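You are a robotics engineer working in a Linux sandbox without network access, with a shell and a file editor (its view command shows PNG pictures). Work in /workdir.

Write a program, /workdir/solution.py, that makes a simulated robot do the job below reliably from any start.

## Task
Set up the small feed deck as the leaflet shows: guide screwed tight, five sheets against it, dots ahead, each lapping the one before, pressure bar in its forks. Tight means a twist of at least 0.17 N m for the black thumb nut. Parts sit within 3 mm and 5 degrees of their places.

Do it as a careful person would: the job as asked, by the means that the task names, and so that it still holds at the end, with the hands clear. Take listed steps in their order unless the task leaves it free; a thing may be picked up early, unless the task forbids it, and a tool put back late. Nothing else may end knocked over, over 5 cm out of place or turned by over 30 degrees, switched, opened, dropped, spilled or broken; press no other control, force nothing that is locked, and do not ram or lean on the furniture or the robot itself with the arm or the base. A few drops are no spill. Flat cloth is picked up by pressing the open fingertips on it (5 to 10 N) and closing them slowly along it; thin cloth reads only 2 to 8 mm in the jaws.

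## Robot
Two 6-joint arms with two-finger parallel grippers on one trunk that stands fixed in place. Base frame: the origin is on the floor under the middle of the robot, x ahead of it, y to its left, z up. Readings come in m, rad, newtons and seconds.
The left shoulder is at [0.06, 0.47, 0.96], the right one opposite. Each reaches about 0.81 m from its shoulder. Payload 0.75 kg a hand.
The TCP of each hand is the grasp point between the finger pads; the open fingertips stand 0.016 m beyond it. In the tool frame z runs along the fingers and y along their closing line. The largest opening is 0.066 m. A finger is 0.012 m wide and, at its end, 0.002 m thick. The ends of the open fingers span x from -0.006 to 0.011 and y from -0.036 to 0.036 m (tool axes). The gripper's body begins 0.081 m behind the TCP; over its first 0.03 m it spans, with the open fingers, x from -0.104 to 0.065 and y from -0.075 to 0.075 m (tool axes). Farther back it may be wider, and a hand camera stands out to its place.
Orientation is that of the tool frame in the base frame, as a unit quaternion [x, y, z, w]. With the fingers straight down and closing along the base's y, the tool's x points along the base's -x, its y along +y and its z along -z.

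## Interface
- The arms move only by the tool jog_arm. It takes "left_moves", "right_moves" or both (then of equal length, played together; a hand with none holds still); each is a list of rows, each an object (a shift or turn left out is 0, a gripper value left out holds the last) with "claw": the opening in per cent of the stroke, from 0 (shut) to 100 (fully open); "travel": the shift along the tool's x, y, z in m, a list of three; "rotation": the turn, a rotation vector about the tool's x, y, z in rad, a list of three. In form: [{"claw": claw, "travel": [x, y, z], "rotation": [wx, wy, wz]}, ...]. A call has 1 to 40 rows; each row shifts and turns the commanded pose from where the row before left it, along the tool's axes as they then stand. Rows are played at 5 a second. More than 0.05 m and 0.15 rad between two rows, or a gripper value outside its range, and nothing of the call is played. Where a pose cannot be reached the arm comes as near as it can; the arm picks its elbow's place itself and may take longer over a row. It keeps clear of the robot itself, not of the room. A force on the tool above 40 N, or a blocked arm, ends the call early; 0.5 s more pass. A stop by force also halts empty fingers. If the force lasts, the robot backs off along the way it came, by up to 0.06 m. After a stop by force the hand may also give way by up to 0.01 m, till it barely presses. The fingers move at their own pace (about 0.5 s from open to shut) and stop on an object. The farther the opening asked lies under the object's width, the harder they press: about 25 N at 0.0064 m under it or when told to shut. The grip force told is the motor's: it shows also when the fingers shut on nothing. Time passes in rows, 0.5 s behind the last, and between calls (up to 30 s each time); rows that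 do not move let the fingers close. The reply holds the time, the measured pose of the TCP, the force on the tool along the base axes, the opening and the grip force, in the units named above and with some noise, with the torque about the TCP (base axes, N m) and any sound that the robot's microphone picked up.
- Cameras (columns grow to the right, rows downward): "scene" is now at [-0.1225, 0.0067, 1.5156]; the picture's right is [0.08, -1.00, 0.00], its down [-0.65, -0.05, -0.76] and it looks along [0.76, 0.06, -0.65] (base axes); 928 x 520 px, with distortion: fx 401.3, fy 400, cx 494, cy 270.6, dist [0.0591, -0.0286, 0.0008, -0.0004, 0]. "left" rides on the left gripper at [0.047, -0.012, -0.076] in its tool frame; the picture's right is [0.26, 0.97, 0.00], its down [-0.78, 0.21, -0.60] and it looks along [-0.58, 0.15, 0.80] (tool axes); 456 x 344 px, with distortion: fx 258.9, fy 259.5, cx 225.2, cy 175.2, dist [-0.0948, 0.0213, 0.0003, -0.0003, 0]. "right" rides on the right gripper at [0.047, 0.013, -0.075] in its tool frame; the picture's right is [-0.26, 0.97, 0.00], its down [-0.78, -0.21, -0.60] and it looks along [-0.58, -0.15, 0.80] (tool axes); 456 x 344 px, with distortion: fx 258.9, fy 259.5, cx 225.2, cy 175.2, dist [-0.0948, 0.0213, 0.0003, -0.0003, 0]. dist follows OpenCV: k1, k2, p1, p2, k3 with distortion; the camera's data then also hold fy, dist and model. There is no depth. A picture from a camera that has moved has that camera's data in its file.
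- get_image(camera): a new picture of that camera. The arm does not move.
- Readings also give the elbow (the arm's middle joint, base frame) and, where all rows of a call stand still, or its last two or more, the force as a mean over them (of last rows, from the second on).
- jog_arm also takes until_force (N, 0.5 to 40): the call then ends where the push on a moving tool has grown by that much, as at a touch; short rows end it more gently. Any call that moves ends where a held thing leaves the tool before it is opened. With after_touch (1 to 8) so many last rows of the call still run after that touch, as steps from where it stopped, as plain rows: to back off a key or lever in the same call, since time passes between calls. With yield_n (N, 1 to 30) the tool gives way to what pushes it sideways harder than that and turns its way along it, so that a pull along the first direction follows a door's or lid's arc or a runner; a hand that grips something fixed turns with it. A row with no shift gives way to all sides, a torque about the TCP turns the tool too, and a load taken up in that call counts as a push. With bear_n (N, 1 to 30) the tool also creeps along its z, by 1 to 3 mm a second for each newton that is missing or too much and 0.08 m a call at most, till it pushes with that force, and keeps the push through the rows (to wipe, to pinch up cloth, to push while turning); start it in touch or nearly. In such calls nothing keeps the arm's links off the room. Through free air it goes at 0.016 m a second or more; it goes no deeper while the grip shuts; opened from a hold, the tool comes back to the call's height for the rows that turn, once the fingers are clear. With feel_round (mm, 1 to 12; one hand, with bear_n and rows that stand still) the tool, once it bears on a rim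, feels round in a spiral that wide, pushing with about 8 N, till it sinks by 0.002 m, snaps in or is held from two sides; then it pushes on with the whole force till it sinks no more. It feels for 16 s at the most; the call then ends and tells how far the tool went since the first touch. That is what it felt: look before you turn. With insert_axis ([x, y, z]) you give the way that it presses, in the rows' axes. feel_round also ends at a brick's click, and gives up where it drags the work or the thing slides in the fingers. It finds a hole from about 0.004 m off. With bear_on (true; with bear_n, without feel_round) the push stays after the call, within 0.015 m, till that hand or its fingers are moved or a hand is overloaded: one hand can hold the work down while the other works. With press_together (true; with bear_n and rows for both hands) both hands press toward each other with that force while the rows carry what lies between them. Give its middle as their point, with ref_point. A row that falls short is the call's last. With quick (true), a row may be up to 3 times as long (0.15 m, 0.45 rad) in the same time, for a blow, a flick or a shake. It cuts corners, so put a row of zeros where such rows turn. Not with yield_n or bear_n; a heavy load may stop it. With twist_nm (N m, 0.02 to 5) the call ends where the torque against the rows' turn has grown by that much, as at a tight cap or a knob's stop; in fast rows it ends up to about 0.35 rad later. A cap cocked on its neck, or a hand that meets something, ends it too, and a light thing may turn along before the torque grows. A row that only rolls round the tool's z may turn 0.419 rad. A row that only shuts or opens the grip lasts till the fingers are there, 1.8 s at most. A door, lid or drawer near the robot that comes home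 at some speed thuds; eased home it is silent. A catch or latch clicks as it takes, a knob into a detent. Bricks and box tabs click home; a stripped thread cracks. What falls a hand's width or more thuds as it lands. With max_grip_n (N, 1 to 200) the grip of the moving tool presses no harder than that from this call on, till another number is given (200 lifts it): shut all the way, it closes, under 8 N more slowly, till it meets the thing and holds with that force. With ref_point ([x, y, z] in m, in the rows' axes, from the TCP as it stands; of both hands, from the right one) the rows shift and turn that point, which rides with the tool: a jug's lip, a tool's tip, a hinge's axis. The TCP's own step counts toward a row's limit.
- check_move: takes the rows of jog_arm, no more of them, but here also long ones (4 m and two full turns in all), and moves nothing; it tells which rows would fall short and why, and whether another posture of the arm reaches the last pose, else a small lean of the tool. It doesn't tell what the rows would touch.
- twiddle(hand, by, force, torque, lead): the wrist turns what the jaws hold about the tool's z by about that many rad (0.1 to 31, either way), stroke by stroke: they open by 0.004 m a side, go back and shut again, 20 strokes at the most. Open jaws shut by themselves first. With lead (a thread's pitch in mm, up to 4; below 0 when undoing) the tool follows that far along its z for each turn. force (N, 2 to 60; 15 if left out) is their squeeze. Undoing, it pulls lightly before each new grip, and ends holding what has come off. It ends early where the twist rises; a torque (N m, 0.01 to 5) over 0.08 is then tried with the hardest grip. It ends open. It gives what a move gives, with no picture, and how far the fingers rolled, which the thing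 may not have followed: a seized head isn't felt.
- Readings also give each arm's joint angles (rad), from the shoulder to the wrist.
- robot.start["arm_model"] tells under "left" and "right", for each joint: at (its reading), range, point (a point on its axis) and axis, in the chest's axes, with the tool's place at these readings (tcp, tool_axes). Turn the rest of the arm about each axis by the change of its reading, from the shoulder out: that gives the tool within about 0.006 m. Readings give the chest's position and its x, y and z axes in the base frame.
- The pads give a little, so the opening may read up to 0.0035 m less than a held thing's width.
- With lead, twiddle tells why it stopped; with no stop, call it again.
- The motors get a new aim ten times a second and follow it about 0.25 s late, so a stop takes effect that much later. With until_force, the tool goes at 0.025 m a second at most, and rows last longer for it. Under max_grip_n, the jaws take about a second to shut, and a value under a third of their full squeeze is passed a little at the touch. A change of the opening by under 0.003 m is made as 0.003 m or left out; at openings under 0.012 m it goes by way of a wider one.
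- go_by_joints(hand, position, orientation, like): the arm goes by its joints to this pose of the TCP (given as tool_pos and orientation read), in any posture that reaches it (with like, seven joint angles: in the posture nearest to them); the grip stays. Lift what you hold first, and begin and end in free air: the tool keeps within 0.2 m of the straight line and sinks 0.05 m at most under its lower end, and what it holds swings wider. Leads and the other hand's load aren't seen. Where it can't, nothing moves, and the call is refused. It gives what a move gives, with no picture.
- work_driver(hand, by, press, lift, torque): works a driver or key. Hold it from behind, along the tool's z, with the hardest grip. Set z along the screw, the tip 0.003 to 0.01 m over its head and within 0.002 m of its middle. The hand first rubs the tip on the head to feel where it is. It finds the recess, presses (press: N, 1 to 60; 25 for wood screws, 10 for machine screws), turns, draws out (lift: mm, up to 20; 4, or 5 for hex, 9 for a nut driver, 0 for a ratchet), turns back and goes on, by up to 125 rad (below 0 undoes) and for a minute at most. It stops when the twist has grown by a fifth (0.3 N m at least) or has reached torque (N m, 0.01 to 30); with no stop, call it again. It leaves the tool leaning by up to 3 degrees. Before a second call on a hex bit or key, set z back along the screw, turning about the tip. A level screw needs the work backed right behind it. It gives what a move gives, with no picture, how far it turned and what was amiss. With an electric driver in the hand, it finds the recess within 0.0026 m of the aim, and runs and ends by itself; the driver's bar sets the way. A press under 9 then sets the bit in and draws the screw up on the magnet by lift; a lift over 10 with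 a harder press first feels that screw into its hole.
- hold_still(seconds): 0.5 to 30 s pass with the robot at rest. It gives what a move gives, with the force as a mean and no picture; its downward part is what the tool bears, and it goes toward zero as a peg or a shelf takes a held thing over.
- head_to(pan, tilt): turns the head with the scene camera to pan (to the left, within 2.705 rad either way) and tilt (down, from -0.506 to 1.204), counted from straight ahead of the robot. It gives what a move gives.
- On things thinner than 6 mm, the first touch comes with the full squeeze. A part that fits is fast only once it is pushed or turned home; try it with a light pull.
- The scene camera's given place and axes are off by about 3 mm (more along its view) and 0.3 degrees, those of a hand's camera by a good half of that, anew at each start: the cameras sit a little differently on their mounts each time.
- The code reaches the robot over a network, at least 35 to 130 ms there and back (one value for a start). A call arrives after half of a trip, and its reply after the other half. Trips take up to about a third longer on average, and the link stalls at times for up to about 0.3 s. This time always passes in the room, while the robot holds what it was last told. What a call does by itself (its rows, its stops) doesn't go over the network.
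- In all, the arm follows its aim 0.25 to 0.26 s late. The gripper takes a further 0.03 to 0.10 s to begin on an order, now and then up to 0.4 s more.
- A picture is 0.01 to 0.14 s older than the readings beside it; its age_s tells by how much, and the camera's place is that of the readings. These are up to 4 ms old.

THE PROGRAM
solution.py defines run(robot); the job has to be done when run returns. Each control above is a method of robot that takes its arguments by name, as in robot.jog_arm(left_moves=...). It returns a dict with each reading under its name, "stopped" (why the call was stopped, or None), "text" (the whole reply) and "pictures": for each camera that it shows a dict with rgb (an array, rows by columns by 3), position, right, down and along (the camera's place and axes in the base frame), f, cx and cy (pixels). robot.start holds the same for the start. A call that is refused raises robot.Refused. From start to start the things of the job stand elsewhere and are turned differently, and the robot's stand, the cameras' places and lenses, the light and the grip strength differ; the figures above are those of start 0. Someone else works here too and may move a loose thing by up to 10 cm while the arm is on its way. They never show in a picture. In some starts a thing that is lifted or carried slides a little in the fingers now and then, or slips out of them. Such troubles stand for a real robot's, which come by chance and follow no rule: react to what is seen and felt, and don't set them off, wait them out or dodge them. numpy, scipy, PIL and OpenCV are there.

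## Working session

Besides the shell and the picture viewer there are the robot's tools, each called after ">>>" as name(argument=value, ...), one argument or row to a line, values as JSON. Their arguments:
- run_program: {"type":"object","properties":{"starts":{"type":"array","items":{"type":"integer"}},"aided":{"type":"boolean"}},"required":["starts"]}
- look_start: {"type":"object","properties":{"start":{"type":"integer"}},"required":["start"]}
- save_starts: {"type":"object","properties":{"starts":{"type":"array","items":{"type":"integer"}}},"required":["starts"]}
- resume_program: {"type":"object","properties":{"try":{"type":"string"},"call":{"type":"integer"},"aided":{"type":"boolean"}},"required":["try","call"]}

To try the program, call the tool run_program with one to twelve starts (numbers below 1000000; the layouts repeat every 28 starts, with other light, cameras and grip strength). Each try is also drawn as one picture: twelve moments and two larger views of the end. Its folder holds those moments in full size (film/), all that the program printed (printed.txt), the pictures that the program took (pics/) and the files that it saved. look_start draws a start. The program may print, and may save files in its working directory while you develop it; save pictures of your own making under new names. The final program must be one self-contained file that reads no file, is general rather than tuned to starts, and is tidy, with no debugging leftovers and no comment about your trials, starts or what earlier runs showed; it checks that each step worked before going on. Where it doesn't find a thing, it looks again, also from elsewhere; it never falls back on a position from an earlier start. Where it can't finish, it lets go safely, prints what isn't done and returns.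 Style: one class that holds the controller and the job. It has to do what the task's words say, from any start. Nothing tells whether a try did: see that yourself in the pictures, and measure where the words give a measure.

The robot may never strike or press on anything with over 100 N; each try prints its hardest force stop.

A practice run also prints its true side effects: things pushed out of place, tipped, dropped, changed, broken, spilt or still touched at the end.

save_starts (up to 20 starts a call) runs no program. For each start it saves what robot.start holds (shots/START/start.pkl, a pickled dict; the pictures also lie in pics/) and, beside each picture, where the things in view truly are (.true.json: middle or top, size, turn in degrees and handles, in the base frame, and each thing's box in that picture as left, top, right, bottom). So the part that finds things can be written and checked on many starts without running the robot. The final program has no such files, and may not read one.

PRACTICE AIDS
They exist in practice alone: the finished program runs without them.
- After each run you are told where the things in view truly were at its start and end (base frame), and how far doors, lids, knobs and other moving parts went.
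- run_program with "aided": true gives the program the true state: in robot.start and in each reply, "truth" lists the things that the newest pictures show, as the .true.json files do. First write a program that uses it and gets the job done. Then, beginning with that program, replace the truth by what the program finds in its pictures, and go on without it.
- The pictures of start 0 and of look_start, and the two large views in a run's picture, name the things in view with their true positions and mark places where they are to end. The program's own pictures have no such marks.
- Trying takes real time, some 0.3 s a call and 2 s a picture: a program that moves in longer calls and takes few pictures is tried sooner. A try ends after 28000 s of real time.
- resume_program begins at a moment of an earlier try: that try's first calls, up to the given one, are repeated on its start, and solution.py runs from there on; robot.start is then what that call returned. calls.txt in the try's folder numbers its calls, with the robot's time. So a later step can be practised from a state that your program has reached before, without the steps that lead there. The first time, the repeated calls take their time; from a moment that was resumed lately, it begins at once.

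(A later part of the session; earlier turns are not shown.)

```bash
cd /workdir && awk "/#### step 11 /{f=1} f" runs/082_start1/trace.txt | grep -v "steer\|  pic \|travel\|settle\|free_hands\|let_go\|make_out\|shove False\|held 9" | cut -c1-170 | head -30; awk "/#### step 10 /{f=1} /#### step 11 /{f=0} f" runs/082_start1/trace.txt | grep "recognise\|lies_at\|Setback\|put_aside\|shove T" | cut -c1-150 | head -20; grep -c PRESSED runs/082_*/trace.txt
```

```text
#### step 11 the pressure bar in its forks
  [900-900] lies_at False bar [  27.72 -347.43   21.49   -0.     -0.01   -1.71] err [-3.7 -1.5  0.5  3.   0.   1.  -0.1]
  [900-900] plan right cost 2.0 staged False grip [  30.3     0.      7.75   -0.   -160.     -0.  ] end [107.3   -0.    66.    25.07 -25.07 -87.44]
  [903-903] recognise True bar [  24.08 -347.99   20.89   -0.      0.47    0.08] err [-0.  -0.8  1.1  3.   0.5  1.   1.7]
  [900-913] pick 
  [914-915] check_hold None held [103.42   3.29 101.43  24.76 -24.76 -87.74] w 7.2 F [0.7, 0.9, 0.4]
  [915-919] lower True held [105.4   -1.65  79.33  24.38 -25.04 -87.5 ] w 7.2 F [-1.1, -0.9, -3.5]
  [919-920] check_hold None held [109.18   1.41  72.08  24.68 -24.68 -87.39] w 7.2 F [-1.1, -0.9, -3.5]
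  [920-923] lower True held [106.97  -0.45  79.87  23.66 -25.06 -87.5 ] w 7.2 F [5.2, 3.7, -4.1]
  [923-928] lower True held [107.78  -0.16  71.5   25.23 -25.02 -87.93] w 7.2 F [-2.5, -2.3, 1.1]
  [937-937] recognise True bar [108.3   -1.71  65.99   0.63   0.64 -89.21] err [ -0.3  -1.4   0.   15.    0.8 -88.  -87.6]
  [935-937] lies_at True bar [108.3   -1.71  65.99   0.63   0.64 -89.21] err [ -0.3  -1.4   0.   15.    0.8 -88.  -87.6]
== checkpoint 12 at call 937, t 1804
#### step 12 the last check of the sheets and the bar
  [939-939] recognise True sheet [ 98.19 -31.18  41.69   0.31  -0.33 -88.39] err [ -0.   -0.6  -1.    0.    0.4 -87.  -86.7]
  [937-939] lies_at True sheet [ 98.19 -31.18  41.69   0.31  -0.33 -88.39] err [ -0.   -0.6  -1.    0.    0.4 -87.  -86.7]
  [941-941] recognise True sheet [ 54.91 -28.88  42.81   4.11  -3.91 -90.09] err [ -0.6  -0.7  -0.1   4.    5.1 -89.  -88.5]
  [939-941] lies_at True sheet [ 54.91 -28.88  42.81   4.11  -3.91 -90.09] err [ -0.6  -0.7  -0.1   4.    5.1 -89.  -88.5]
  [943-943] recognise True sheet [ 10.05 -29.6   43.23   4.32  -4.72 -90.3 ] err [  0.2   0.3  -0.5   3.    5.8 -89.  -88.7]
  [941-943] lies_at True sheet [ 10.05 -29.6   43.23   4.32  -4.72 -90.3 ] err [  0.2   0.3  -0.5   3.    5.8 -89.  -88.7]
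  [945-945] recognise True sheet [-35.07 -30.52  43.28   3.89  -4.08 -90.09] err [  0.3   0.5  -0.6   3.    5.1 -89.  -88.5]
  [943-945] lies_at True sheet [-35.07 -30.52  43.28   3.89  -4.08 -90.09] err [  0.3   0.5  -0.6   3.    5.1 -89.  -88.5]
  [947-947] recognise True sheet [-79.08 -30.39  42.97   2.81  -2.76 -89.57] err [ -0.7  -0.4  -0.3   3.    3.5 -88.  -88. ]
  [945-947] lies_at True sheet [-79.08 -30.39  42.97   2.81  -2.76 -89.57] err [ -0.7  -0.4  -0.3   3.    3.5 -88.  -88. ]
  [949-949] recognise True bar [108.53  -1.43  65.74   0.69   0.7  -89.08] err [ -0.5  -1.7   0.3  15.    0.9 -88.  -87.4]
  [947-949] lies_at True bar [108.53  -1.43  65.74   0.69   0.7  -89.08] err [ -0.5  -1.7   0.3  15.    0.9 -88.  -87.4]
== checkpoint 13 at call 949, t 1816
g. n. n. b[1,-3,0] s[-2,-2,0] s. s. s. s.
calls 952 pictures 187 cpu 396 t 1823
  [629-629] recognise True sheet [-63.83 357.83   9.02   0.05  -0.16   0.99] err [ 0.1  0.2 -0.3  0.   0.2  2.   2.6]
  [652-652] recognise False sheet [-40.99 -29.9   52.77   3.55   2.8  -86.21] err [  7.1   1.2 -10.1   3.    4.1 -88.  -84.6]
  [654-654] recognise True sheet [-34.04 -30.48  45.22   2.07  -2.81 -89.62] err [  0.2   1.4  -2.5   3.    3.1 -88.  -88. ]
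  [654-654] lies_at False sheet [-34.04 -30.48  45.22   2.07  -2.81 -89.62] err [  0.2   1.4  -2.5   3.    3.1 -88.  -88. ]
  [656-656] recognise False sheet [-34.04 -30.48  45.22   2.07  -2.81 -89.62] err [  0.2   1.4  -2.5   3.    3.1 -88.  -88. ]
Setback: the sheet is not where it should be.
  [663-663] recognise False sheet [-40.77 -29.88  52.47   3.62   2.82 -86.17] err [  6.9   1.1  -9.8   3.    4.2 -88.  -84.5]
  [665-665] recognise True sheet [-34.11 -30.4   45.15   2.01  -2.81 -89.72] err [  0.3   1.4  -2.5   3.    3.1 -88.  -88.1]
  [665-665] lies_at False sheet [-34.11 -30.4   45.15   2.01  -2.81 -89.72] err [  0.3   1.4  -2.5   3.    3.1 -88.  -88.1]
  [667-667] recognise False sheet [-34.11 -30.4   45.15   2.01  -2.81 -89.72] err [  0.3   1.4  -2.5   3.    3.1 -88.  -88.1]
Setback: the right hand does not get where it should.
  [711-711] lies_at False sheet [-33.71 -28.91  46.23   2.3   -2.56 -89.76] err [  1.9  -2.1  -3.5   3.    3.1 -88.  -88.1]
  [713-713] recognise False sheet [-33.71 -28.91  46.23   2.3   -2.56 -89.76] err [  1.9  -2.1  -3.5   3.    3.1 -88.  -88.1]
Setback: the sheet is not where it should be.
  [720-720] recognise True sheet [-96.36 -31.74  41.36   0.35  -0.04 -89.46] err [ -0.6   0.5  -0.7   0.    0.3 -88.  -87.8]
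  [720-720] lies_at False sheet [-96.36 -31.74  41.36   0.35  -0.04 -89.46] err [ -0.6   0.5  -0.7   0.    0.3 -88.  -87.8]
  [720-739] shove True sheet [-96.17 -51.74  41.1    0.     0.   -89.46] err [ -0.4  13.5  -0.4   0.    0.  -88.  -87.8]
Setback: no hand can take the sheet to its place.
  [746-746] recognise True sheet [-95.82 -39.13  41.36   0.25  -0.11 -89.2 ] err [ -0.3   0.9  -0.7   0.    0.2 -88.  -87.6]
  [746-746] lies_at False sheet [-95.82 -39.13  41.36   0.25  -0.11 -89.2 ] err [ -0.3   0.9  -0.7   0.    0.2 -88.  -87.6]
runs/082_start1/trace.txt:3
runs/082_start16/trace.txt:4
runs/082_start18/trace.txt:1
runs/082_start24/trace.txt:0
runs/082_start26/trace.txt:0
runs/082_start8/trace.txt:1
```

```bash
cd /workdir && ls && cat build.sh && wc -l *.py | tail -40
```

```text
a1.py
a2.py
al.py
arm.py
base.py
bias.py
build.sh
callof.py
cb.py
cb1.py
ch.py
chk.py
cm.py
core.py
dbg.py
devlib.py
e1.py
e10.py
e11.py
e12.py
e13.py
e14.py
e15.py
e16.py
e17.py
e18.py
e19.py
e2.py
e20.py
e21.py
e22.py
e23.py
e24.py
e25.py
e26.py
e27.py
e28.py
e29.py
e3.py
e30.py
e31.py
e32.py
e33.py
e34.py
e35.py
e36.py
e37.py
e38.py
e39.py
e4.py
e5.py
e6.py
e7.py
e8.py
e9.py
ed.py
ends.txt
fa.py
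ff.py
fs.py
full.py
g1.py
g2.py
gf.py
hs.py
job1.py
job2.py
job3.py
kinds.py
land.py
land2.py
lg.py
main.py
mont.py
n1.py
nts.py
old
p1.py
p2.py
p3.py
p4.py
p5.py
pics
r163.py
r169.py
rp.py
rp2.py
runs
sb.py
sh.py
shapes.py
shots
show.py
sl.py
sl2.py
solution.py
start0
sv.py
t1.py
t10.pkl
t10.py
t11.py
t12.py
t2.py
t3.py
t4.py
t5.py
t6.py
t7.py
t8.py
t9.py
top.py
tr.sh
truth.py
tw.pkl
tw.py
unused.py
v
vision.py
wrap.py
zoom.py
#!/bin/sh
# usage: build.sh exp.py  (dev build)   |   build.sh (final build)
cd /workdir
cat core.py shapes.py arm.py kinds.py job[0-9].py > vision.py
if [ -n "$1" ]; then cat vision.py devlib.py "$@" > solution.py; else cat vision.py main.py > solution.py; fi
python3 -c "import ast;ast.parse(open('solution.py').read())" && wc -l solution.py
    12 mont.py
    17 n1.py
    12 nts.py
    52 p1.py
    15 p2.py
    18 p3.py
    18 p4.py
    67 p5.py
     8 r163.py
    34 r169.py
    25 rp.py
    41 rp2.py
    10 sb.py
    19 sh.py
    72 shapes.py
    17 show.py
    11 sl.py
    22 sl2.py
  2491 solution.py
    30 sv.py
    14 t1.py
    33 t10.py
    20 t11.py
    24 t12.py
    13 t2.py
    21 t3.py
    11 t4.py
    13 t5.py
    16 t6.py
    18 t7.py
    23 t8.py
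    16 t9.py
    17 top.py
    14 truth.py
    35 tw.py
    32 unused.py
  2042 vision.py
   135 wrap.py
    12 zoom.py
  9577 total
```

```bash
cd /workdir && cat job2.py
```

```text
    # ------------------------------------------------------------ finding the parts

    def shown_edges(self, part, view):
        """Points on those edges of the deck and the other parts that a picture truly shows."""
        edges = expected_edges(view, [(DECK, self.deck)] + self.bodies(part)[1:], [(BOARD, self.deck)], 2 * MM)
        if len(edges.points) == 0:
            return edges.points
        offsets, sureness = find_edges(view, edges, 2)
        return edges.points[(sureness > 0.5) & (np.abs(offsets) < 1.2)]

    def fit_part(self, part, view, pose, spread, reaches, shown=np.zeros((0, 3))):
        """The pose near a given one at which a part fits a picture best, and how well.

        It must lie on the table and not stand steeply, its ends must show too, and the shown edges of other things
        must not lie behind it.
        """
        fit = fit_edges(view, [(part.solids, pose)], self.obstacles(part), pose[:3, 3], spread, reaches, 2 * MM)
        pose = nudged(pose, fit.step, pose[:3, 3])
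        found = SimpleNamespace(pose=without_roll(part.solids, pose), share=0.0, score=0.0)
        on_table = carry(inverse(self.deck), pose[:3, 3])[0] > TABLE_EDGE * MM
        if fit.count >= 20 and on_table and found.pose[2, 2] > (0.6 if part.kind is KINDS.nut else 0.9):
            crosswise = fit.good[np.abs(fit.edges.tangents @ pose[:3, 0]) < 0.7]
            behind = max(screened([(part.solids, found.pose)], view.pose[:3, 3], shown).sum() - 0.15 * len(fit.good), 0)
            found.share = min(fit.count / (len(fit.good) + behind), (crosswise.sum() + 6) / (len(crosswise) + 6) + 0.2)
            found.score = fit.count - 0.3 * (len(fit.good) - fit.count) - behind
        return found

    def let_down(self, part, pose):
        """How a part would lie on the things under it at the place and heading of a pose."""
        axes, below = about('z', yaw_of(pose)), [(DECK, self.deck)] + self.bodies(part)
        underside, weight = underside_of(part.solids), outline_of(part.solids, 5 * MM).mean(0)
        for _ in range(2):
            offsets = underside @ axes.T
            tops = tops_under(below, np.r_[pose[:2, 3], self.ground()] + offsets)
            height, *slopes = linprog([1, *(axes @ weight)[:2]], -np.c_[np.ones(len(offsets)), offsets[:, :2]],
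                                      offsets[:, 2] - tops, bounds=[(None, None), (-0.6, 0.6), (-0.6, 0.6)]).x
            axes = turn(np.arctan([slopes[1], -slopes[0], 0])) @ axes
            if np.hypot(*slopes) < 0.15:
                break
        return without_roll(part.solids, frame([*pose[:2, 3], height], axes))

    def resting(self, part, pose, view):
        """How a part that a picture shows at this pose would lie on the things under it."""
        sight = pose[:3, 3] - view.pose[:3, 3]
        for _ in range(2):
            rest = self.let_down(part, pose)
            pose = frame(pose[:3, 3] + sight * (rest[2, 3] - pose[2, 3]) / sight[2], rest[:3, :3])
        return pose

    def spot(self, part, view, guesses, least):
        """Takes the pose of a part from the best of some guesses, the first by preference, if a picture bears it out.

        Poses that look much the same are tried too; of these, one that is like the last known pose counts for more.
        Gives the score of the fit, or 0.
        """
        mates = [other.pose[:3, 3] for other in self.parts
                 if other is not part and other.kind.name == part.kind.name and not other.lost]
        guesses = [guess for guess in guesses if all(np.linalg.norm(guess[:3, 3] - mate) > 8 * MM for mate in mates)]
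        if not guesses:
            return 0
        near, shown = is_near(view, guesses[0]), self.shown_edges(part, view)
        usual = spread_of(4, 0.5, 0.3, 1) if part.kind.round else spread_of(4, 2, 2 if near else 0.7, 3)

        def fit_from(pose):
            spread = usual if is_level(pose) else spread_of(4, 2, 5, 3)
            return self.fit_part(part, view, pose, spread, (7, 5, 3, 2, 2) if near else (3, 2.5, 2, 2), shown)

        def worth(fit):
            step = np.ones(6) if part.pose is None else gap(part.pose, fit.pose)
            like = 1 + 0.08 * (abs(step[5]) < 1) + 0.08 * (np.linalg.norm(step[:2]) < 0.025)
            return fit.score * fit.share ** 2 * like

        fits = [fit_from(guess) for guess in guesses]
        best = max(fits, key=lambda fit: (fit.share >= least, fit.score * (1.05 if fit is fits[0] else 1)))
        for _ in range(3 if part.kind.twins and part.solids is part.kind.solids else 0):
            twin = max((fit_from(best.pose @ twin) for twin in part.kind.twins), key=worth)
            if worth(twin) <= worth(best) or twin.share < part.kind.shows + CLEARLY:
                break
            best = twin
        rest = self.resting(part, best.pose, view)
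        if abs(rest[2, 3] - best.pose[2, 3]) < 4 * MM:
            rested = self.fit_part(part, view, rest, spread_of(3, 0.3, 0.3, 2), (4, 3, 2, 2), shown)
            best = rested if rested.share > best.share - 0.05 else best
        if best.share < least:
            return 0
        part.pose, part.lost = best.pose, False
        return best.score

    def make_out_nut(self, part, view, guesses):
        """Tells by the best fit near some guesses whether a nut stands upright, on its head or on its rim."""
        if part.kind.name != 'nut':
            return False
        fits = [(0, KINDS.nut, part.pose)]
        for kind in (KINDS.nut, KINDS.upturned, KINDS.tipped):
            part.kind, part.solids, poses = kind, kind.solids, list(guesses)
            for rest in [self.resting(part, guess, view) for guess in guesses]:
                for yaw in np.radians([0] if kind.round else range(0, 360, 30)):
                    found = search_level(view, kind.solids, rest, self.obstacles(part), (0.015, 0.015), [yaw])
                    poses += likeliest(found, 1)
            fits.append((self.spot(part, view, poses, 0.72 if is_fallen(kind) else kind.shows + 0.08), kind, part.pose))
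        score, part.kind, part.pose = max(fits, key=lambda fit: fit[0])
        part.solids = part.kind.solids
        return score > 0

    def recognise(self, part, view):
        """Whether a picture from a hand shows a part about where it is thought to lie; notes where exactly."""
        found = search_level(view, part.solids, part.pose, self.obstacles(part), (0.015, 0.015),
                             np.radians([0] if part.kind.round else (0, -3, 3)))
        part.lost = not self.spot(part, view, [part.pose] + likeliest(found, 1), part.kind.shows)
        return not part.lost

    def scan(self, part, view, middle, span, yaws):
        """Guesses for a part that lies on the bare board within a span of a point, turned by one of these degrees."""
        pose = self.deck @ part.kind.lying
        pose[:2, 3] = middle[:2]
        taken = [(DECK_BLOCK, self.deck)] + self.scenery() + self.bodies(part)[1:] + part.decoys
        yaws = np.radians([0] if part.kind.round else yaws)
        return likeliest(search_level(view, part.solids, pose, [(BOARD, self.deck)], span, yaws, taken), 4)

    def toss(self, part, view, last, level, yaw):
        """Guesses for a part that fell about this far (m and rad) from a pose or from the trail that led there."""
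        found = []
        for x, y, angle in self.chance.normal(size=(300 if part.kind.round else 1000, 3)) * (level, level, yaw):
            step = np.r_[(x, y) + self.chance.random() * part.trail, 0, 0, 0, angle]
            pose = self.let_down(part, nudged(last, step, last[:3, 3]))
            found += search_level(view, part.solids, pose, self.obstacles(part), (0.01, 0.01), [0],
                                  self.scenery() + part.decoys, 4.5 if is_near(view, last) else 1.5)
        return likeliest(found, 8)

    def outlooks(self, part):
        """Pictures that may show a lost part, with guesses for it: first round where it last was, then all over."""
        head, last, turns = self.overview(), part.pose, np.arange(-44, 45, 4)
        if last is not None:
            point, known = np.r_[last[:2, 3] + part.trail / 2, self.ground() + 0.02], [last, part.goal]
            turns = turns + np.degrees(yaw_of(inverse(self.deck) @ last))
            for near in (False, True):
                view = self.observe(point, 0.16) if near else head
                yield view, (known + self.scan(part, view, point, (0.12, 0.12), turns)
                             + self.toss(part, view, last, 0.03, 0.2))
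            yield head, self.toss(part, head, last, 0.07, 0.6)
        yield head, self.scan(part, head, self.deck[:3, 3], WHOLE_BOARD, (0, -4, 4))
        for point in [carry(self.deck, [x, y, 0]) for y in (-0.24, 0.24, -0.36) for x in (-0.09, 0.1)]:
            view = self.observe(point, 0.16)
            yield view, self.scan(part, view, point, (0.12, 0.12), turns)
        yield head, self.scan(part, head, self.deck[:3, 3], WHOLE_BOARD, np.arange(-88, 89, 5))

    def lies_open(self, part, view):
        """Whether other things leave most of a part in view; a few edges that peep out prove nothing."""
        outline = carry(shifted(part.pose, 2 * MM * UP), outline_of(part.solids, 5 * MM))
        return screened(self.obstacles(part), view.pose[:3, 3], outline).mean() < 0.4

    def search(self, part):
        """Looks for a lost part from the head and from the hands, and makes sure of it from near.

        One that turns out not to have moved is elusive: the hand over it cannot be relied on to see it.
        """
        kind, last = getattr(KINDS, part.kind.name), part.pose
        part.kind, part.solids, part.decoys = kind, kind.solids, []
        for view, guesses in self.outlooks(part):
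            rested = [self.resting(part, guess, view) for guess in guesses]
            if self.spot(part, view, guesses + rested, kind.shows + 0.08) or self.make_out_nut(part, view, guesses):
                seen = part.pose
                for swing in (0, 0.5):
                    part.pose, part.lost = last, True
                    view = self.observe(seen[:3, 3], swing=swing)
                    part.pose = seen
                    self.make_out_nut(part, view, [seen])
                    if self.recognise(part, view) and self.lies_open(part, view):
                        part.elusive = last is not None and np.linalg.norm(gap(last, part.pose)[:3]) < 5 * MM
                        part.trail = np.zeros(2)
                        return
                part.kind, part.solids, part.pose, part.lost = kind, kind.solids, last, True
                part.decoys.append((NUT, shifted(seen, -7 * MM * UP)))
        raise RuntimeError('the %s was not found' % kind.name)

    def survey(self):
        """Finds the deck and what parts the head can see, and calibrates both hands."""
        self.deck, self.parts, self.stands = None, [], []
        view = self.find_deck()
        for kind, count in ((KINDS.sheet, 5), (KINDS.bar, 1), (KINDS.guide, 1), (KINDS.nut, 2)):
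            for _ in range(count):
                part = SimpleNamespace(kind=kind, solids=kind.solids, pose=None, home=None, goal=None, task=None,
                                       lost=True, elusive=False, placed=False, landmark=False, turns=0.0,
                                       trail=np.zeros(2), decoys=[], bad_grips=[], slides=[])
                self.parts.append(part)
                guesses = self.scan(part, view, self.deck[:3, 3], WHOLE_BOARD, (0, -4, 4))
                self.spot(part, view, guesses, kind.shows + CLEARLY)
        self.stands = [(STAND, frame([*part.pose[:2, 3], self.ground()], self.deck[:3, :3]))
                       for part in self.parts if part.kind is KINDS.sheet and not part.lost]
        for arm in self.arms:
            self.calibrate(arm)

    def lies_at(self, part, place):
        """Looks, from up to three sides, whether a part that is thought to be near a place lies within its limits.

        One that was seen there before, or has been tried often, is given a little more room; and one picture alone
        is not believed when it shows the former far off.
        """
        miss = gap(place, part.pose)
        turned = np.linalg.norm(miss[3:5 if part.kind.round else 6])
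        if np.linalg.norm(miss[:3]) > 0.013 or turned > 0.2 or is_fallen(part.kind):
            return False
        misses, excess, room = [], np.inf, min(1 + 0.2 * part.placed + 0.06 * self.setbacks, 1.35)
        part.solids, part.pose = part.kind.fitted, place
        for swing in (0, 0.5, -0.5):
            part.lost = False
            if not self.recognise(part, self.observe(part.pose[:3, 3], swing=swing)):
                continue
            if part.placed and swing == 0 and misfit(part.kind, part.pose, place) > 2:
                part.pose = place
                continue
            misses.append(gap(place, part.pose))
            part.pose = nudged(place, np.mean(misses, 0), place[:3, 3])
            excess = misfit(part.kind, part.pose, place) / room
            if excess < 1 or excess > 2.5 or len(misses) > 1:
                break
        part.lost, part.placed = not misses, excess < 1
        part.solids = part.kind.fitted if part.placed else part.kind.solids
        if part.lost:
            raise RuntimeError('the %s is not to be seen at its place' % part.kind.name)
        return part.placed

    def confirm(self, part, place):
        part.pose = place
        if not self.lies_at(part, place):
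            raise RuntimeError('the %s does not lie at its place' % part.kind.name)

    # ------------------------------------------------------------ planning

    def clear(self, tool, opening, part, pose):
        """Whether the hand keeps off all things, with the part at this pose."""
        points, margins = hand_points(opening)
        itself = [] if any(arm.held is part for arm in self.arms) else [(part.solids, pose)]
        return bool(np.all(distances(self.obstacles(part) + itself, carry(tool, points)) > margins))

    def cheapest(self, arm, part, grip, poses, opening):
        """Of some poses of a part, each with its cost, the best at which an arm can hold it by a grip."""
        priced = [(cost + strain(arm, pose @ grip), pose) for cost, pose in poses]
        for cost, pose in sorted(priced, key=lambda pair: pair[0]):
            if cost < np.inf and self.clear(pose @ grip, opening, part, pose):
                return cost, pose
        return np.inf, None

    def plan_move(self, part, pose, place, kind=None):
        """The best arm and grip that take a part, as it is or as another kind, from a pose to a place."""
        kind, best = kind or part.kind, SimpleNamespace(cost=np.inf)
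        starts = [(cost, pose @ way) for cost, way in kind.ways]
        ends = [(cost, place @ way) for cost, way in kind.releases]
        for cost, grip in sorted(kind.grips, key=lambda pair: pair[0]):
            cost += sum(2.0 for bad in part.bad_grips if np.linalg.norm(gap(bad, grip)[:3]) < 5 * MM)
< truncated lines 252-279 >
...first.cost < best.cost:
                    best, first.staged = first, True
        return best

    def part_of(self, task):
        return next((part for part in self.parts if part.task == task), None)

    def part_for(self, task, kind, place):
        """The part for a task, found if lost. Till one is on the deck, it is the spare one easiest to bring there."""
        part = self.part_of(task)
        if part and part.lost:
            self.search(part)
        if not (part and self.on_deck(part)):
            spare = [part for part in self.parts if part.kind.name == kind.name and part.task in (None, task)]
            chosen = spare[0]
            if len(spare) > 1:
                chosen = min(spare, key=lambda part: 1e6 if part.lost else self.plan(part, place).cost)
            for part in spare:
                part.task = task if part is chosen else None
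        part = self.part_of(task)
        part.goal = place
        if part.lost:
            self.search(part)
        return part

    # ------------------------------------------------------------ picking up and putting down

    def set_opening(self, arm, opening, **options):
        return self.play(arm, [opening], **options)

    def grasp(self, arm, kind, press=0.0):
        """Shuts the fingers on a part, pressed down by so much; else the command is eased, so that the hand stays."""
        if press > 0:
            self.steer(arm, [joints_to(arm, shifted(arm.tool, -press * UP))])
            self.set_opening(arm, kind.shut, max_grip_n=kind.force)
        else:
            self.steer(arm, [joints_for(arm.side, arm.read), kind.shut], max_grip_n=kind.force)
        return self.holds(arm, kind)

    def vantage(self, tool, part):
        """A pose above a grip from which the hand's camera sees what it grips."""
        pose = shifted(tool, 0.05 * (UP - 0.8 * tool[:3, 2] * [1, 1, 0]))
        free = self.clear(shifted(pose, -0.01 * UP), FULL_OPENING, part, part.pose)
        return pose if free else shifted(tool, 0.05 * UP)

    def let_go(self, arm, opening):
        """Opens the fingers, draws them up and opens them all the way."""
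        arm.held = None
        self.set_opening(arm, opening)
        free = shifted(arm.tool, 0.02 * way_out(arm.tool))
        above = shifted(free, 0.03 * UP)
        self.follow(arm, between(arm.tool, free, 0.007) + between(free, above, 0.012) + [FULL_OPENING])

    def come_down(self, arm, part, grip, opening, watch=True):
        """Takes the empty hand, with this opening, down to its pose at a part; it watches that the part stays there."""
        for height, pace in ((18, 0.02), (3, 0.007)):
            above = shifted(part.pose @ grip, height * MM * way_out(part.pose @ grip))
            self.follow(arm, [opening] + between(arm.tool, above, pace))
            if height > 10:
                self.settle(arm, above, 1.5, 3, 1.5, tries=4)
            if watch:
                spread = spread_of(1.5, 0.3 if part.kind.round else 1.5, 0.3, 0.7)
                found = self.fit_part(part, self.look(arm), part.pose, spread, (5, 3, 2, 2))
                if found.share > part.kind.shows - 0.1:
                    part.pose = found.pose
                elif not part.elusive:
                    part.lost = True
                    raise RuntimeError('the %s is no longer under the hand' % part.kind.name)
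        self.reach(arm, part.pose @ grip, 1.0, 0.8, 1.0)

    def pick(self, part, plan):
        """Looks at a part from just above, grips and lifts it; gives False where it lies too far off for the plan."""
        arm, kind, way = plan.arm, part.kind, inverse(part.pose) @ plan.start
        grip = way @ plan.grip
        self.travel(arm, self.vantage(part.pose @ grip, part))
        view = self.look(arm)
        self.locate_hand(arm, view)
        part.lost = not (self.recognise(part, view) or part.elusive)
        if part.lost:
            raise RuntimeError('the %s is not where it should be' % kind.name)
        if misfit(kind, part.pose @ way, plan.start) > 2.5:
            return False
        part.bad_grips.append(plan.grip)
        self.come_down(arm, part, grip, kind.opening)
        spare = carry(inverse(part.pose) @ arm.tool, hand_points(kind.opening)[0])[:, 2].min()
        part.elusive = False
        if not self.grasp(arm, kind, spare + 1.2 * MM if kind is KINDS.sheet and spare > 0 else 0.0):
            part.lost = True
            raise RuntimeError('the %s was not between the fingers' % kind.name)
        part.bad_grips.pop()
        part.home = part.pose if part.home is None else part.home
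        part.pose, part.placed = part.pose @ way, False
        arm.held, arm.grip, arm.origin = part, inverse(part.pose) @ arm.tool, (part.pose, arm.tool)
        self.go(arm, shifted(arm.tool, 0.025 * UP), 0.008)
        arm.grip_width = arm.width
        return True

    def check_hold(self, arm):
        """Finds where the held part now sits in the fingers, and where the hand truly is."""
        part, view = arm.held, self.look(arm)
        self.locate_hand(arm, view)
        axes, pivot = np.kron(np.eye(2), part.pose[:3, :3]), carry(arm.tool, PAD)
        play, slide = (axes @ np.diag((np.array(sizes) * np.repeat([MM, np.pi / 180], 3)) ** 2) @ axes.T
                       for sizes in (part.kind.play, np.maximum(part.kind.play, (5, 0, 5, 0, 8, 0))))
        usual, slid = (fit_edges(view, [(part.solids, part.pose)], self.obstacles(part), pivot, spread, reaches, 2 * MM)
                       for spread, reaches in ((play, (6, 4, 3, 2, 2)), (slide, (22, 16, 12, 8, 5, 3, 2, 2))))
        fit = slid if slid.share > usual.share + 0.15 and slid.count > max(usual.count, 60) else usual
        if fit.count >= 15:
            part.pose = nudged(part.pose, fit.step, pivot)
            arm.grip = inverse(part.pose) @ arm.tool

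    def allow_for_slide(self, plan):
        """Chooses anew how to put the held part down, if it no longer sits in the fingers as planned."""
        arm, part, slide = plan.arm, plan.arm.held, gap(plan.grip, plan.arm.grip)
        size = max(np.linalg.norm(slide[:3]) / MM, np.degrees(np.linalg.norm(slide[3:])))
        if size > 2:
            ends = [(cost, plan.place @ way) for cost, way in part.kind.releases]
            cost, end = self.cheapest(arm, part, arm.grip, ends, part.kind.release)
            if cost < np.inf:
                plan.end, plan.grip = end, arm.grip
                self.travel(arm, shifted(end @ arm.grip, 0.032 * UP))
            elif size > 5:
                raise RuntimeError('the %s sits askew in the fingers' % part.kind.name)

    @staticmethod
    def pried(arm, limit):
        """Whether the fingers stand farther apart than after the grip, by over this limit (mm)."""
        return arm.width > arm.grip_width + limit * MM

    def lower(self, arm, place, heights, level=0.8, yaw=0.5, prying=0.7):
        """Takes the held part down through these heights (mm) over a place; tells whether nothing held it up.

        A part that is held up stops the hand, or pries the fingers apart by more than prying (mm).
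        """
        lead = arm.lead
        for height in heights:
            target = shifted(place @ arm.grip, height * MM * UP)
            for limits in ((level, 1.0, yaw), (3, 3, 2)):
                self.settle(arm, target, *limits, tries=2)
                short = np.linalg.norm(np.minimum(gap(arm.tool, target)[:3], (1, 1, 0))) > 4.5 * MM
                if not short:
                    break
            if short or self.pried(arm, prying):
                self.ease(arm, lead)
                return False
        return True

    def insert(self, arm, place, heights, *limits):
        if not self.lower(arm, place, heights, *limits):
            raise RuntimeError('the %s is held up on its way down' % arm.held.kind.name)

    def put_down(self, arm, pose):
        """Lowers the held part to a pose, or till it meets what is under it, and lets go."""
        part = arm.held
        self.lower(arm, pose, (18, 12, 7, 3, 0.5), 1.2, 1.0)
        self.let_go(arm, part.kind.release)

    def set_tips(self, part, poses, way):
        """Takes the shut fingertips to the best of some priced poses from which they can go this way with a part.

        Gives the arm and the pose, or None for both.
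        """
        options = [(cost + strain(arm, pose) + strain(arm, shifted(pose, way)), arm, pose)
                   for cost, pose in poses for arm in self.arms]
        shifts = np.linspace(0 * way, way, int(np.linalg.norm(way) / (4 * MM)) + 2)
        for cost, arm, pose in sorted(options, key=lambda option: option[0]):
            if cost < np.inf and all(self.clear(shifted(pose, shift), 0.0, part, shifted(part.pose, shift))
                                     for shift in shifts):
                self.travel(arm, self.vantage(pose, part))
                self.locate_hand(arm, self.look(arm))
                self.come_down(arm, part, inverse(part.pose) @ pose, 0.0, watch=False)
                return arm, pose
        return None, None

    @staticmethod
    def tips_behind(part, way):
        """Priced poses of the shut fingertips just off the edge by which a part is pushed this way."""
        line, poses = frame(part.pose[:3, 3], about('z', np.arctan2(way[1], way[0]))), []
        outline = carry(inverse(line) @ part.pose, outline_of(part.solids, MM))
        for aside in (0, 0.018, -0.018):
            points = outline[np.abs(outline[:, 1] - aside) < 3 * MM]
            if len(points):
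                rear = points[:, 0].min()
                edge = np.array([rear - PUSH_GAP, aside, points[points[:, 0] < rear + 1.5 * MM, 2].max()])
                for cost, tip in PUSH_TIPS:
                    low = carry(tip, SHUT_TIPS)
                    low = low[low[:, 2] < 0]
                    front = low[:, 0].max(), low[low[:, 0] > low[:, 0].max() - 0.5 * MM, 1].mean(), 0
                    poses.append((cost + 150 * abs(aside), line @ shifted(tip, edge - front)))
        return poses

    def shove(self, part, way, onward=np.zeros(3)):
        """Pushes a part by a level shift, with the shut fingertips at its edge; tells whether a hand got there.

        With an onward shift the fingertips then wipe along that edge, and take it along.
        """
        length = np.linalg.norm(way) + PUSH_GAP + PUSH_SLACK
        arm, start = self.set_tips(part, self.tips_behind(part, way), length * unit(way) + onward)
        if arm:
            part.lost, lead = True, arm.lead
            for gone in np.r_[np.arange(length - 6 * MM, 3 * MM, -6 * MM)[::-1], length - 2.5 * MM, length]:
                if not arm.pressed:
                    self.settle(arm, shifted(start, gone * unit(way)), 0.9, 0.8, 2, tries=3)
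            self.ease(arm, lead)
            end = shifted(arm.tool, onward)
            self.follow(arm, between(arm.tool, end, 0.004) + [shifted(end, -4 * MM * unit(way))])
            self.let_go(arm, 0.0)
            part.pose = self.let_down(part, shifted(part.pose, way + onward / 2))
        return bool(arm)

    def drag(self, part, way):
        """Drags a part by a level shift under the shut fingertips; tells whether a hand got there."""
        top = frame([*part.pose[:2, 3], tops_under([(part.solids, part.pose)], part.pose[None, :3, 3])[0]])
        arm = self.set_tips(part, [(cost, top @ tip) for cost, tip in DRAG_TIPS], way + 0.01 * unit(way))[0]
        if arm:
            path = [arm.aim] * 8 + between(arm.aim, shifted(arm.aim, way + 0.01 * unit(way)), 0.003)
            self.play(arm, path, bear_n=4, insert_axis=(-UP @ arm.tool[:3, :3]).tolist())
            self.forget_aim(arm)
            self.let_go(arm, 0.0)
            part.pose = self.let_down(part, shifted(part.pose, way))
        return bool(arm)

    def slides(self, part, start):
        """Poses to which a part can be slid without climbing or meeting another part, the nearer ones first."""
        outline, underside = outline_of(part.solids, 5 * MM), underside_of(part.solids)
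        below = [(DECK, self.deck)] + self.bodies(part)

        def room(pose):
            return min(distances(below[2 + len(self.stands):], carry(pose, outline)).min(), 6 * MM)

        def climb(pose):
            points = carry(pose, underside)
            return (tops_under(below, points) - points[:, 2]).max()

        headings = yaw_of(start) + np.radians([0, 90, 180, 270, 45, 135, 225, 315])
        ways = [(start, about('z', heading) @ [5 * MM, 0, 0]) for heading in headings]
        for count in range(1, 17):
            moves = [(pose, self.let_down(part, shifted(pose, step)), step) for pose, step in ways
                     if climb(shifted(pose, step)) < max(climb(pose), 0) + 1.5 * MM]
            ways = [(new, step) for old, new, step in moves if room(new) > room(old) - MM]
            if count % 4 == 0:
                yield from (pose for pose, _ in ways)

    def work_free(self, part, place):
        """Slides a part that no hand can grip to where one can; never twice the same way.

        On the deck it has to be pushed, since the belts hold it faster than fingertips on its top do. A sheet that
        is hemmed in there is pushed up to the guide by its free end, and this end is swung back.
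        """
        start = self.let_down(part, part.pose)
        for end in list(self.slides(part, start)):
            part.pose, way = end, gap(start, end)[:3] * [1, 1, 0]
            untried = all(np.linalg.norm(gap(end, old)[:2]) > 0.012 for old in part.slides)
            useful, part.pose = untried and self.plan(part, place).cost < np.inf, start
            if useful:
                part.slides.append(end)
                if self.shove(part, way) or not self.on_deck(part) and self.drag(part, way):
                    return
                part.slides.pop()
        if part.kind is KINDS.sheet and self.on_deck(part):
            aside = max(SHEET_Y * MM - carry(inverse(self.deck), start[:3, 3])[1], 0.1 * MM)
            self.shove(part, aside * self.deck[:3, 1], self.deck[:3, :3] @ [-0.024, 0.008, 0])

    def fetch(self, part, place):
        """Gets a part into the hand that can fit it, and holds it over its place."""
        for _ in range(8):
            plan = self.plan(part, place)
            if plan.cost == np.inf:
                self.work_free(part, place)
                part.lost = True
                raise RuntimeError('no hand can take the %s to its place' % part.kind.name)
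            if not self.pick(part, plan):
                continue
            self.travel(plan.arm, shifted(plan.end @ plan.arm.grip, 0.032 * UP))
            self.check_hold(plan.arm)
            self.allow_for_slide(plan)
            if not plan.staged:
                return plan
            self.put_down(plan.arm, plan.end)
            part.pose = plan.place
            if is_fallen(part.kind):
                self.search(part)
        raise RuntimeError('the %s could not be passed on' % part.kind.name)
```

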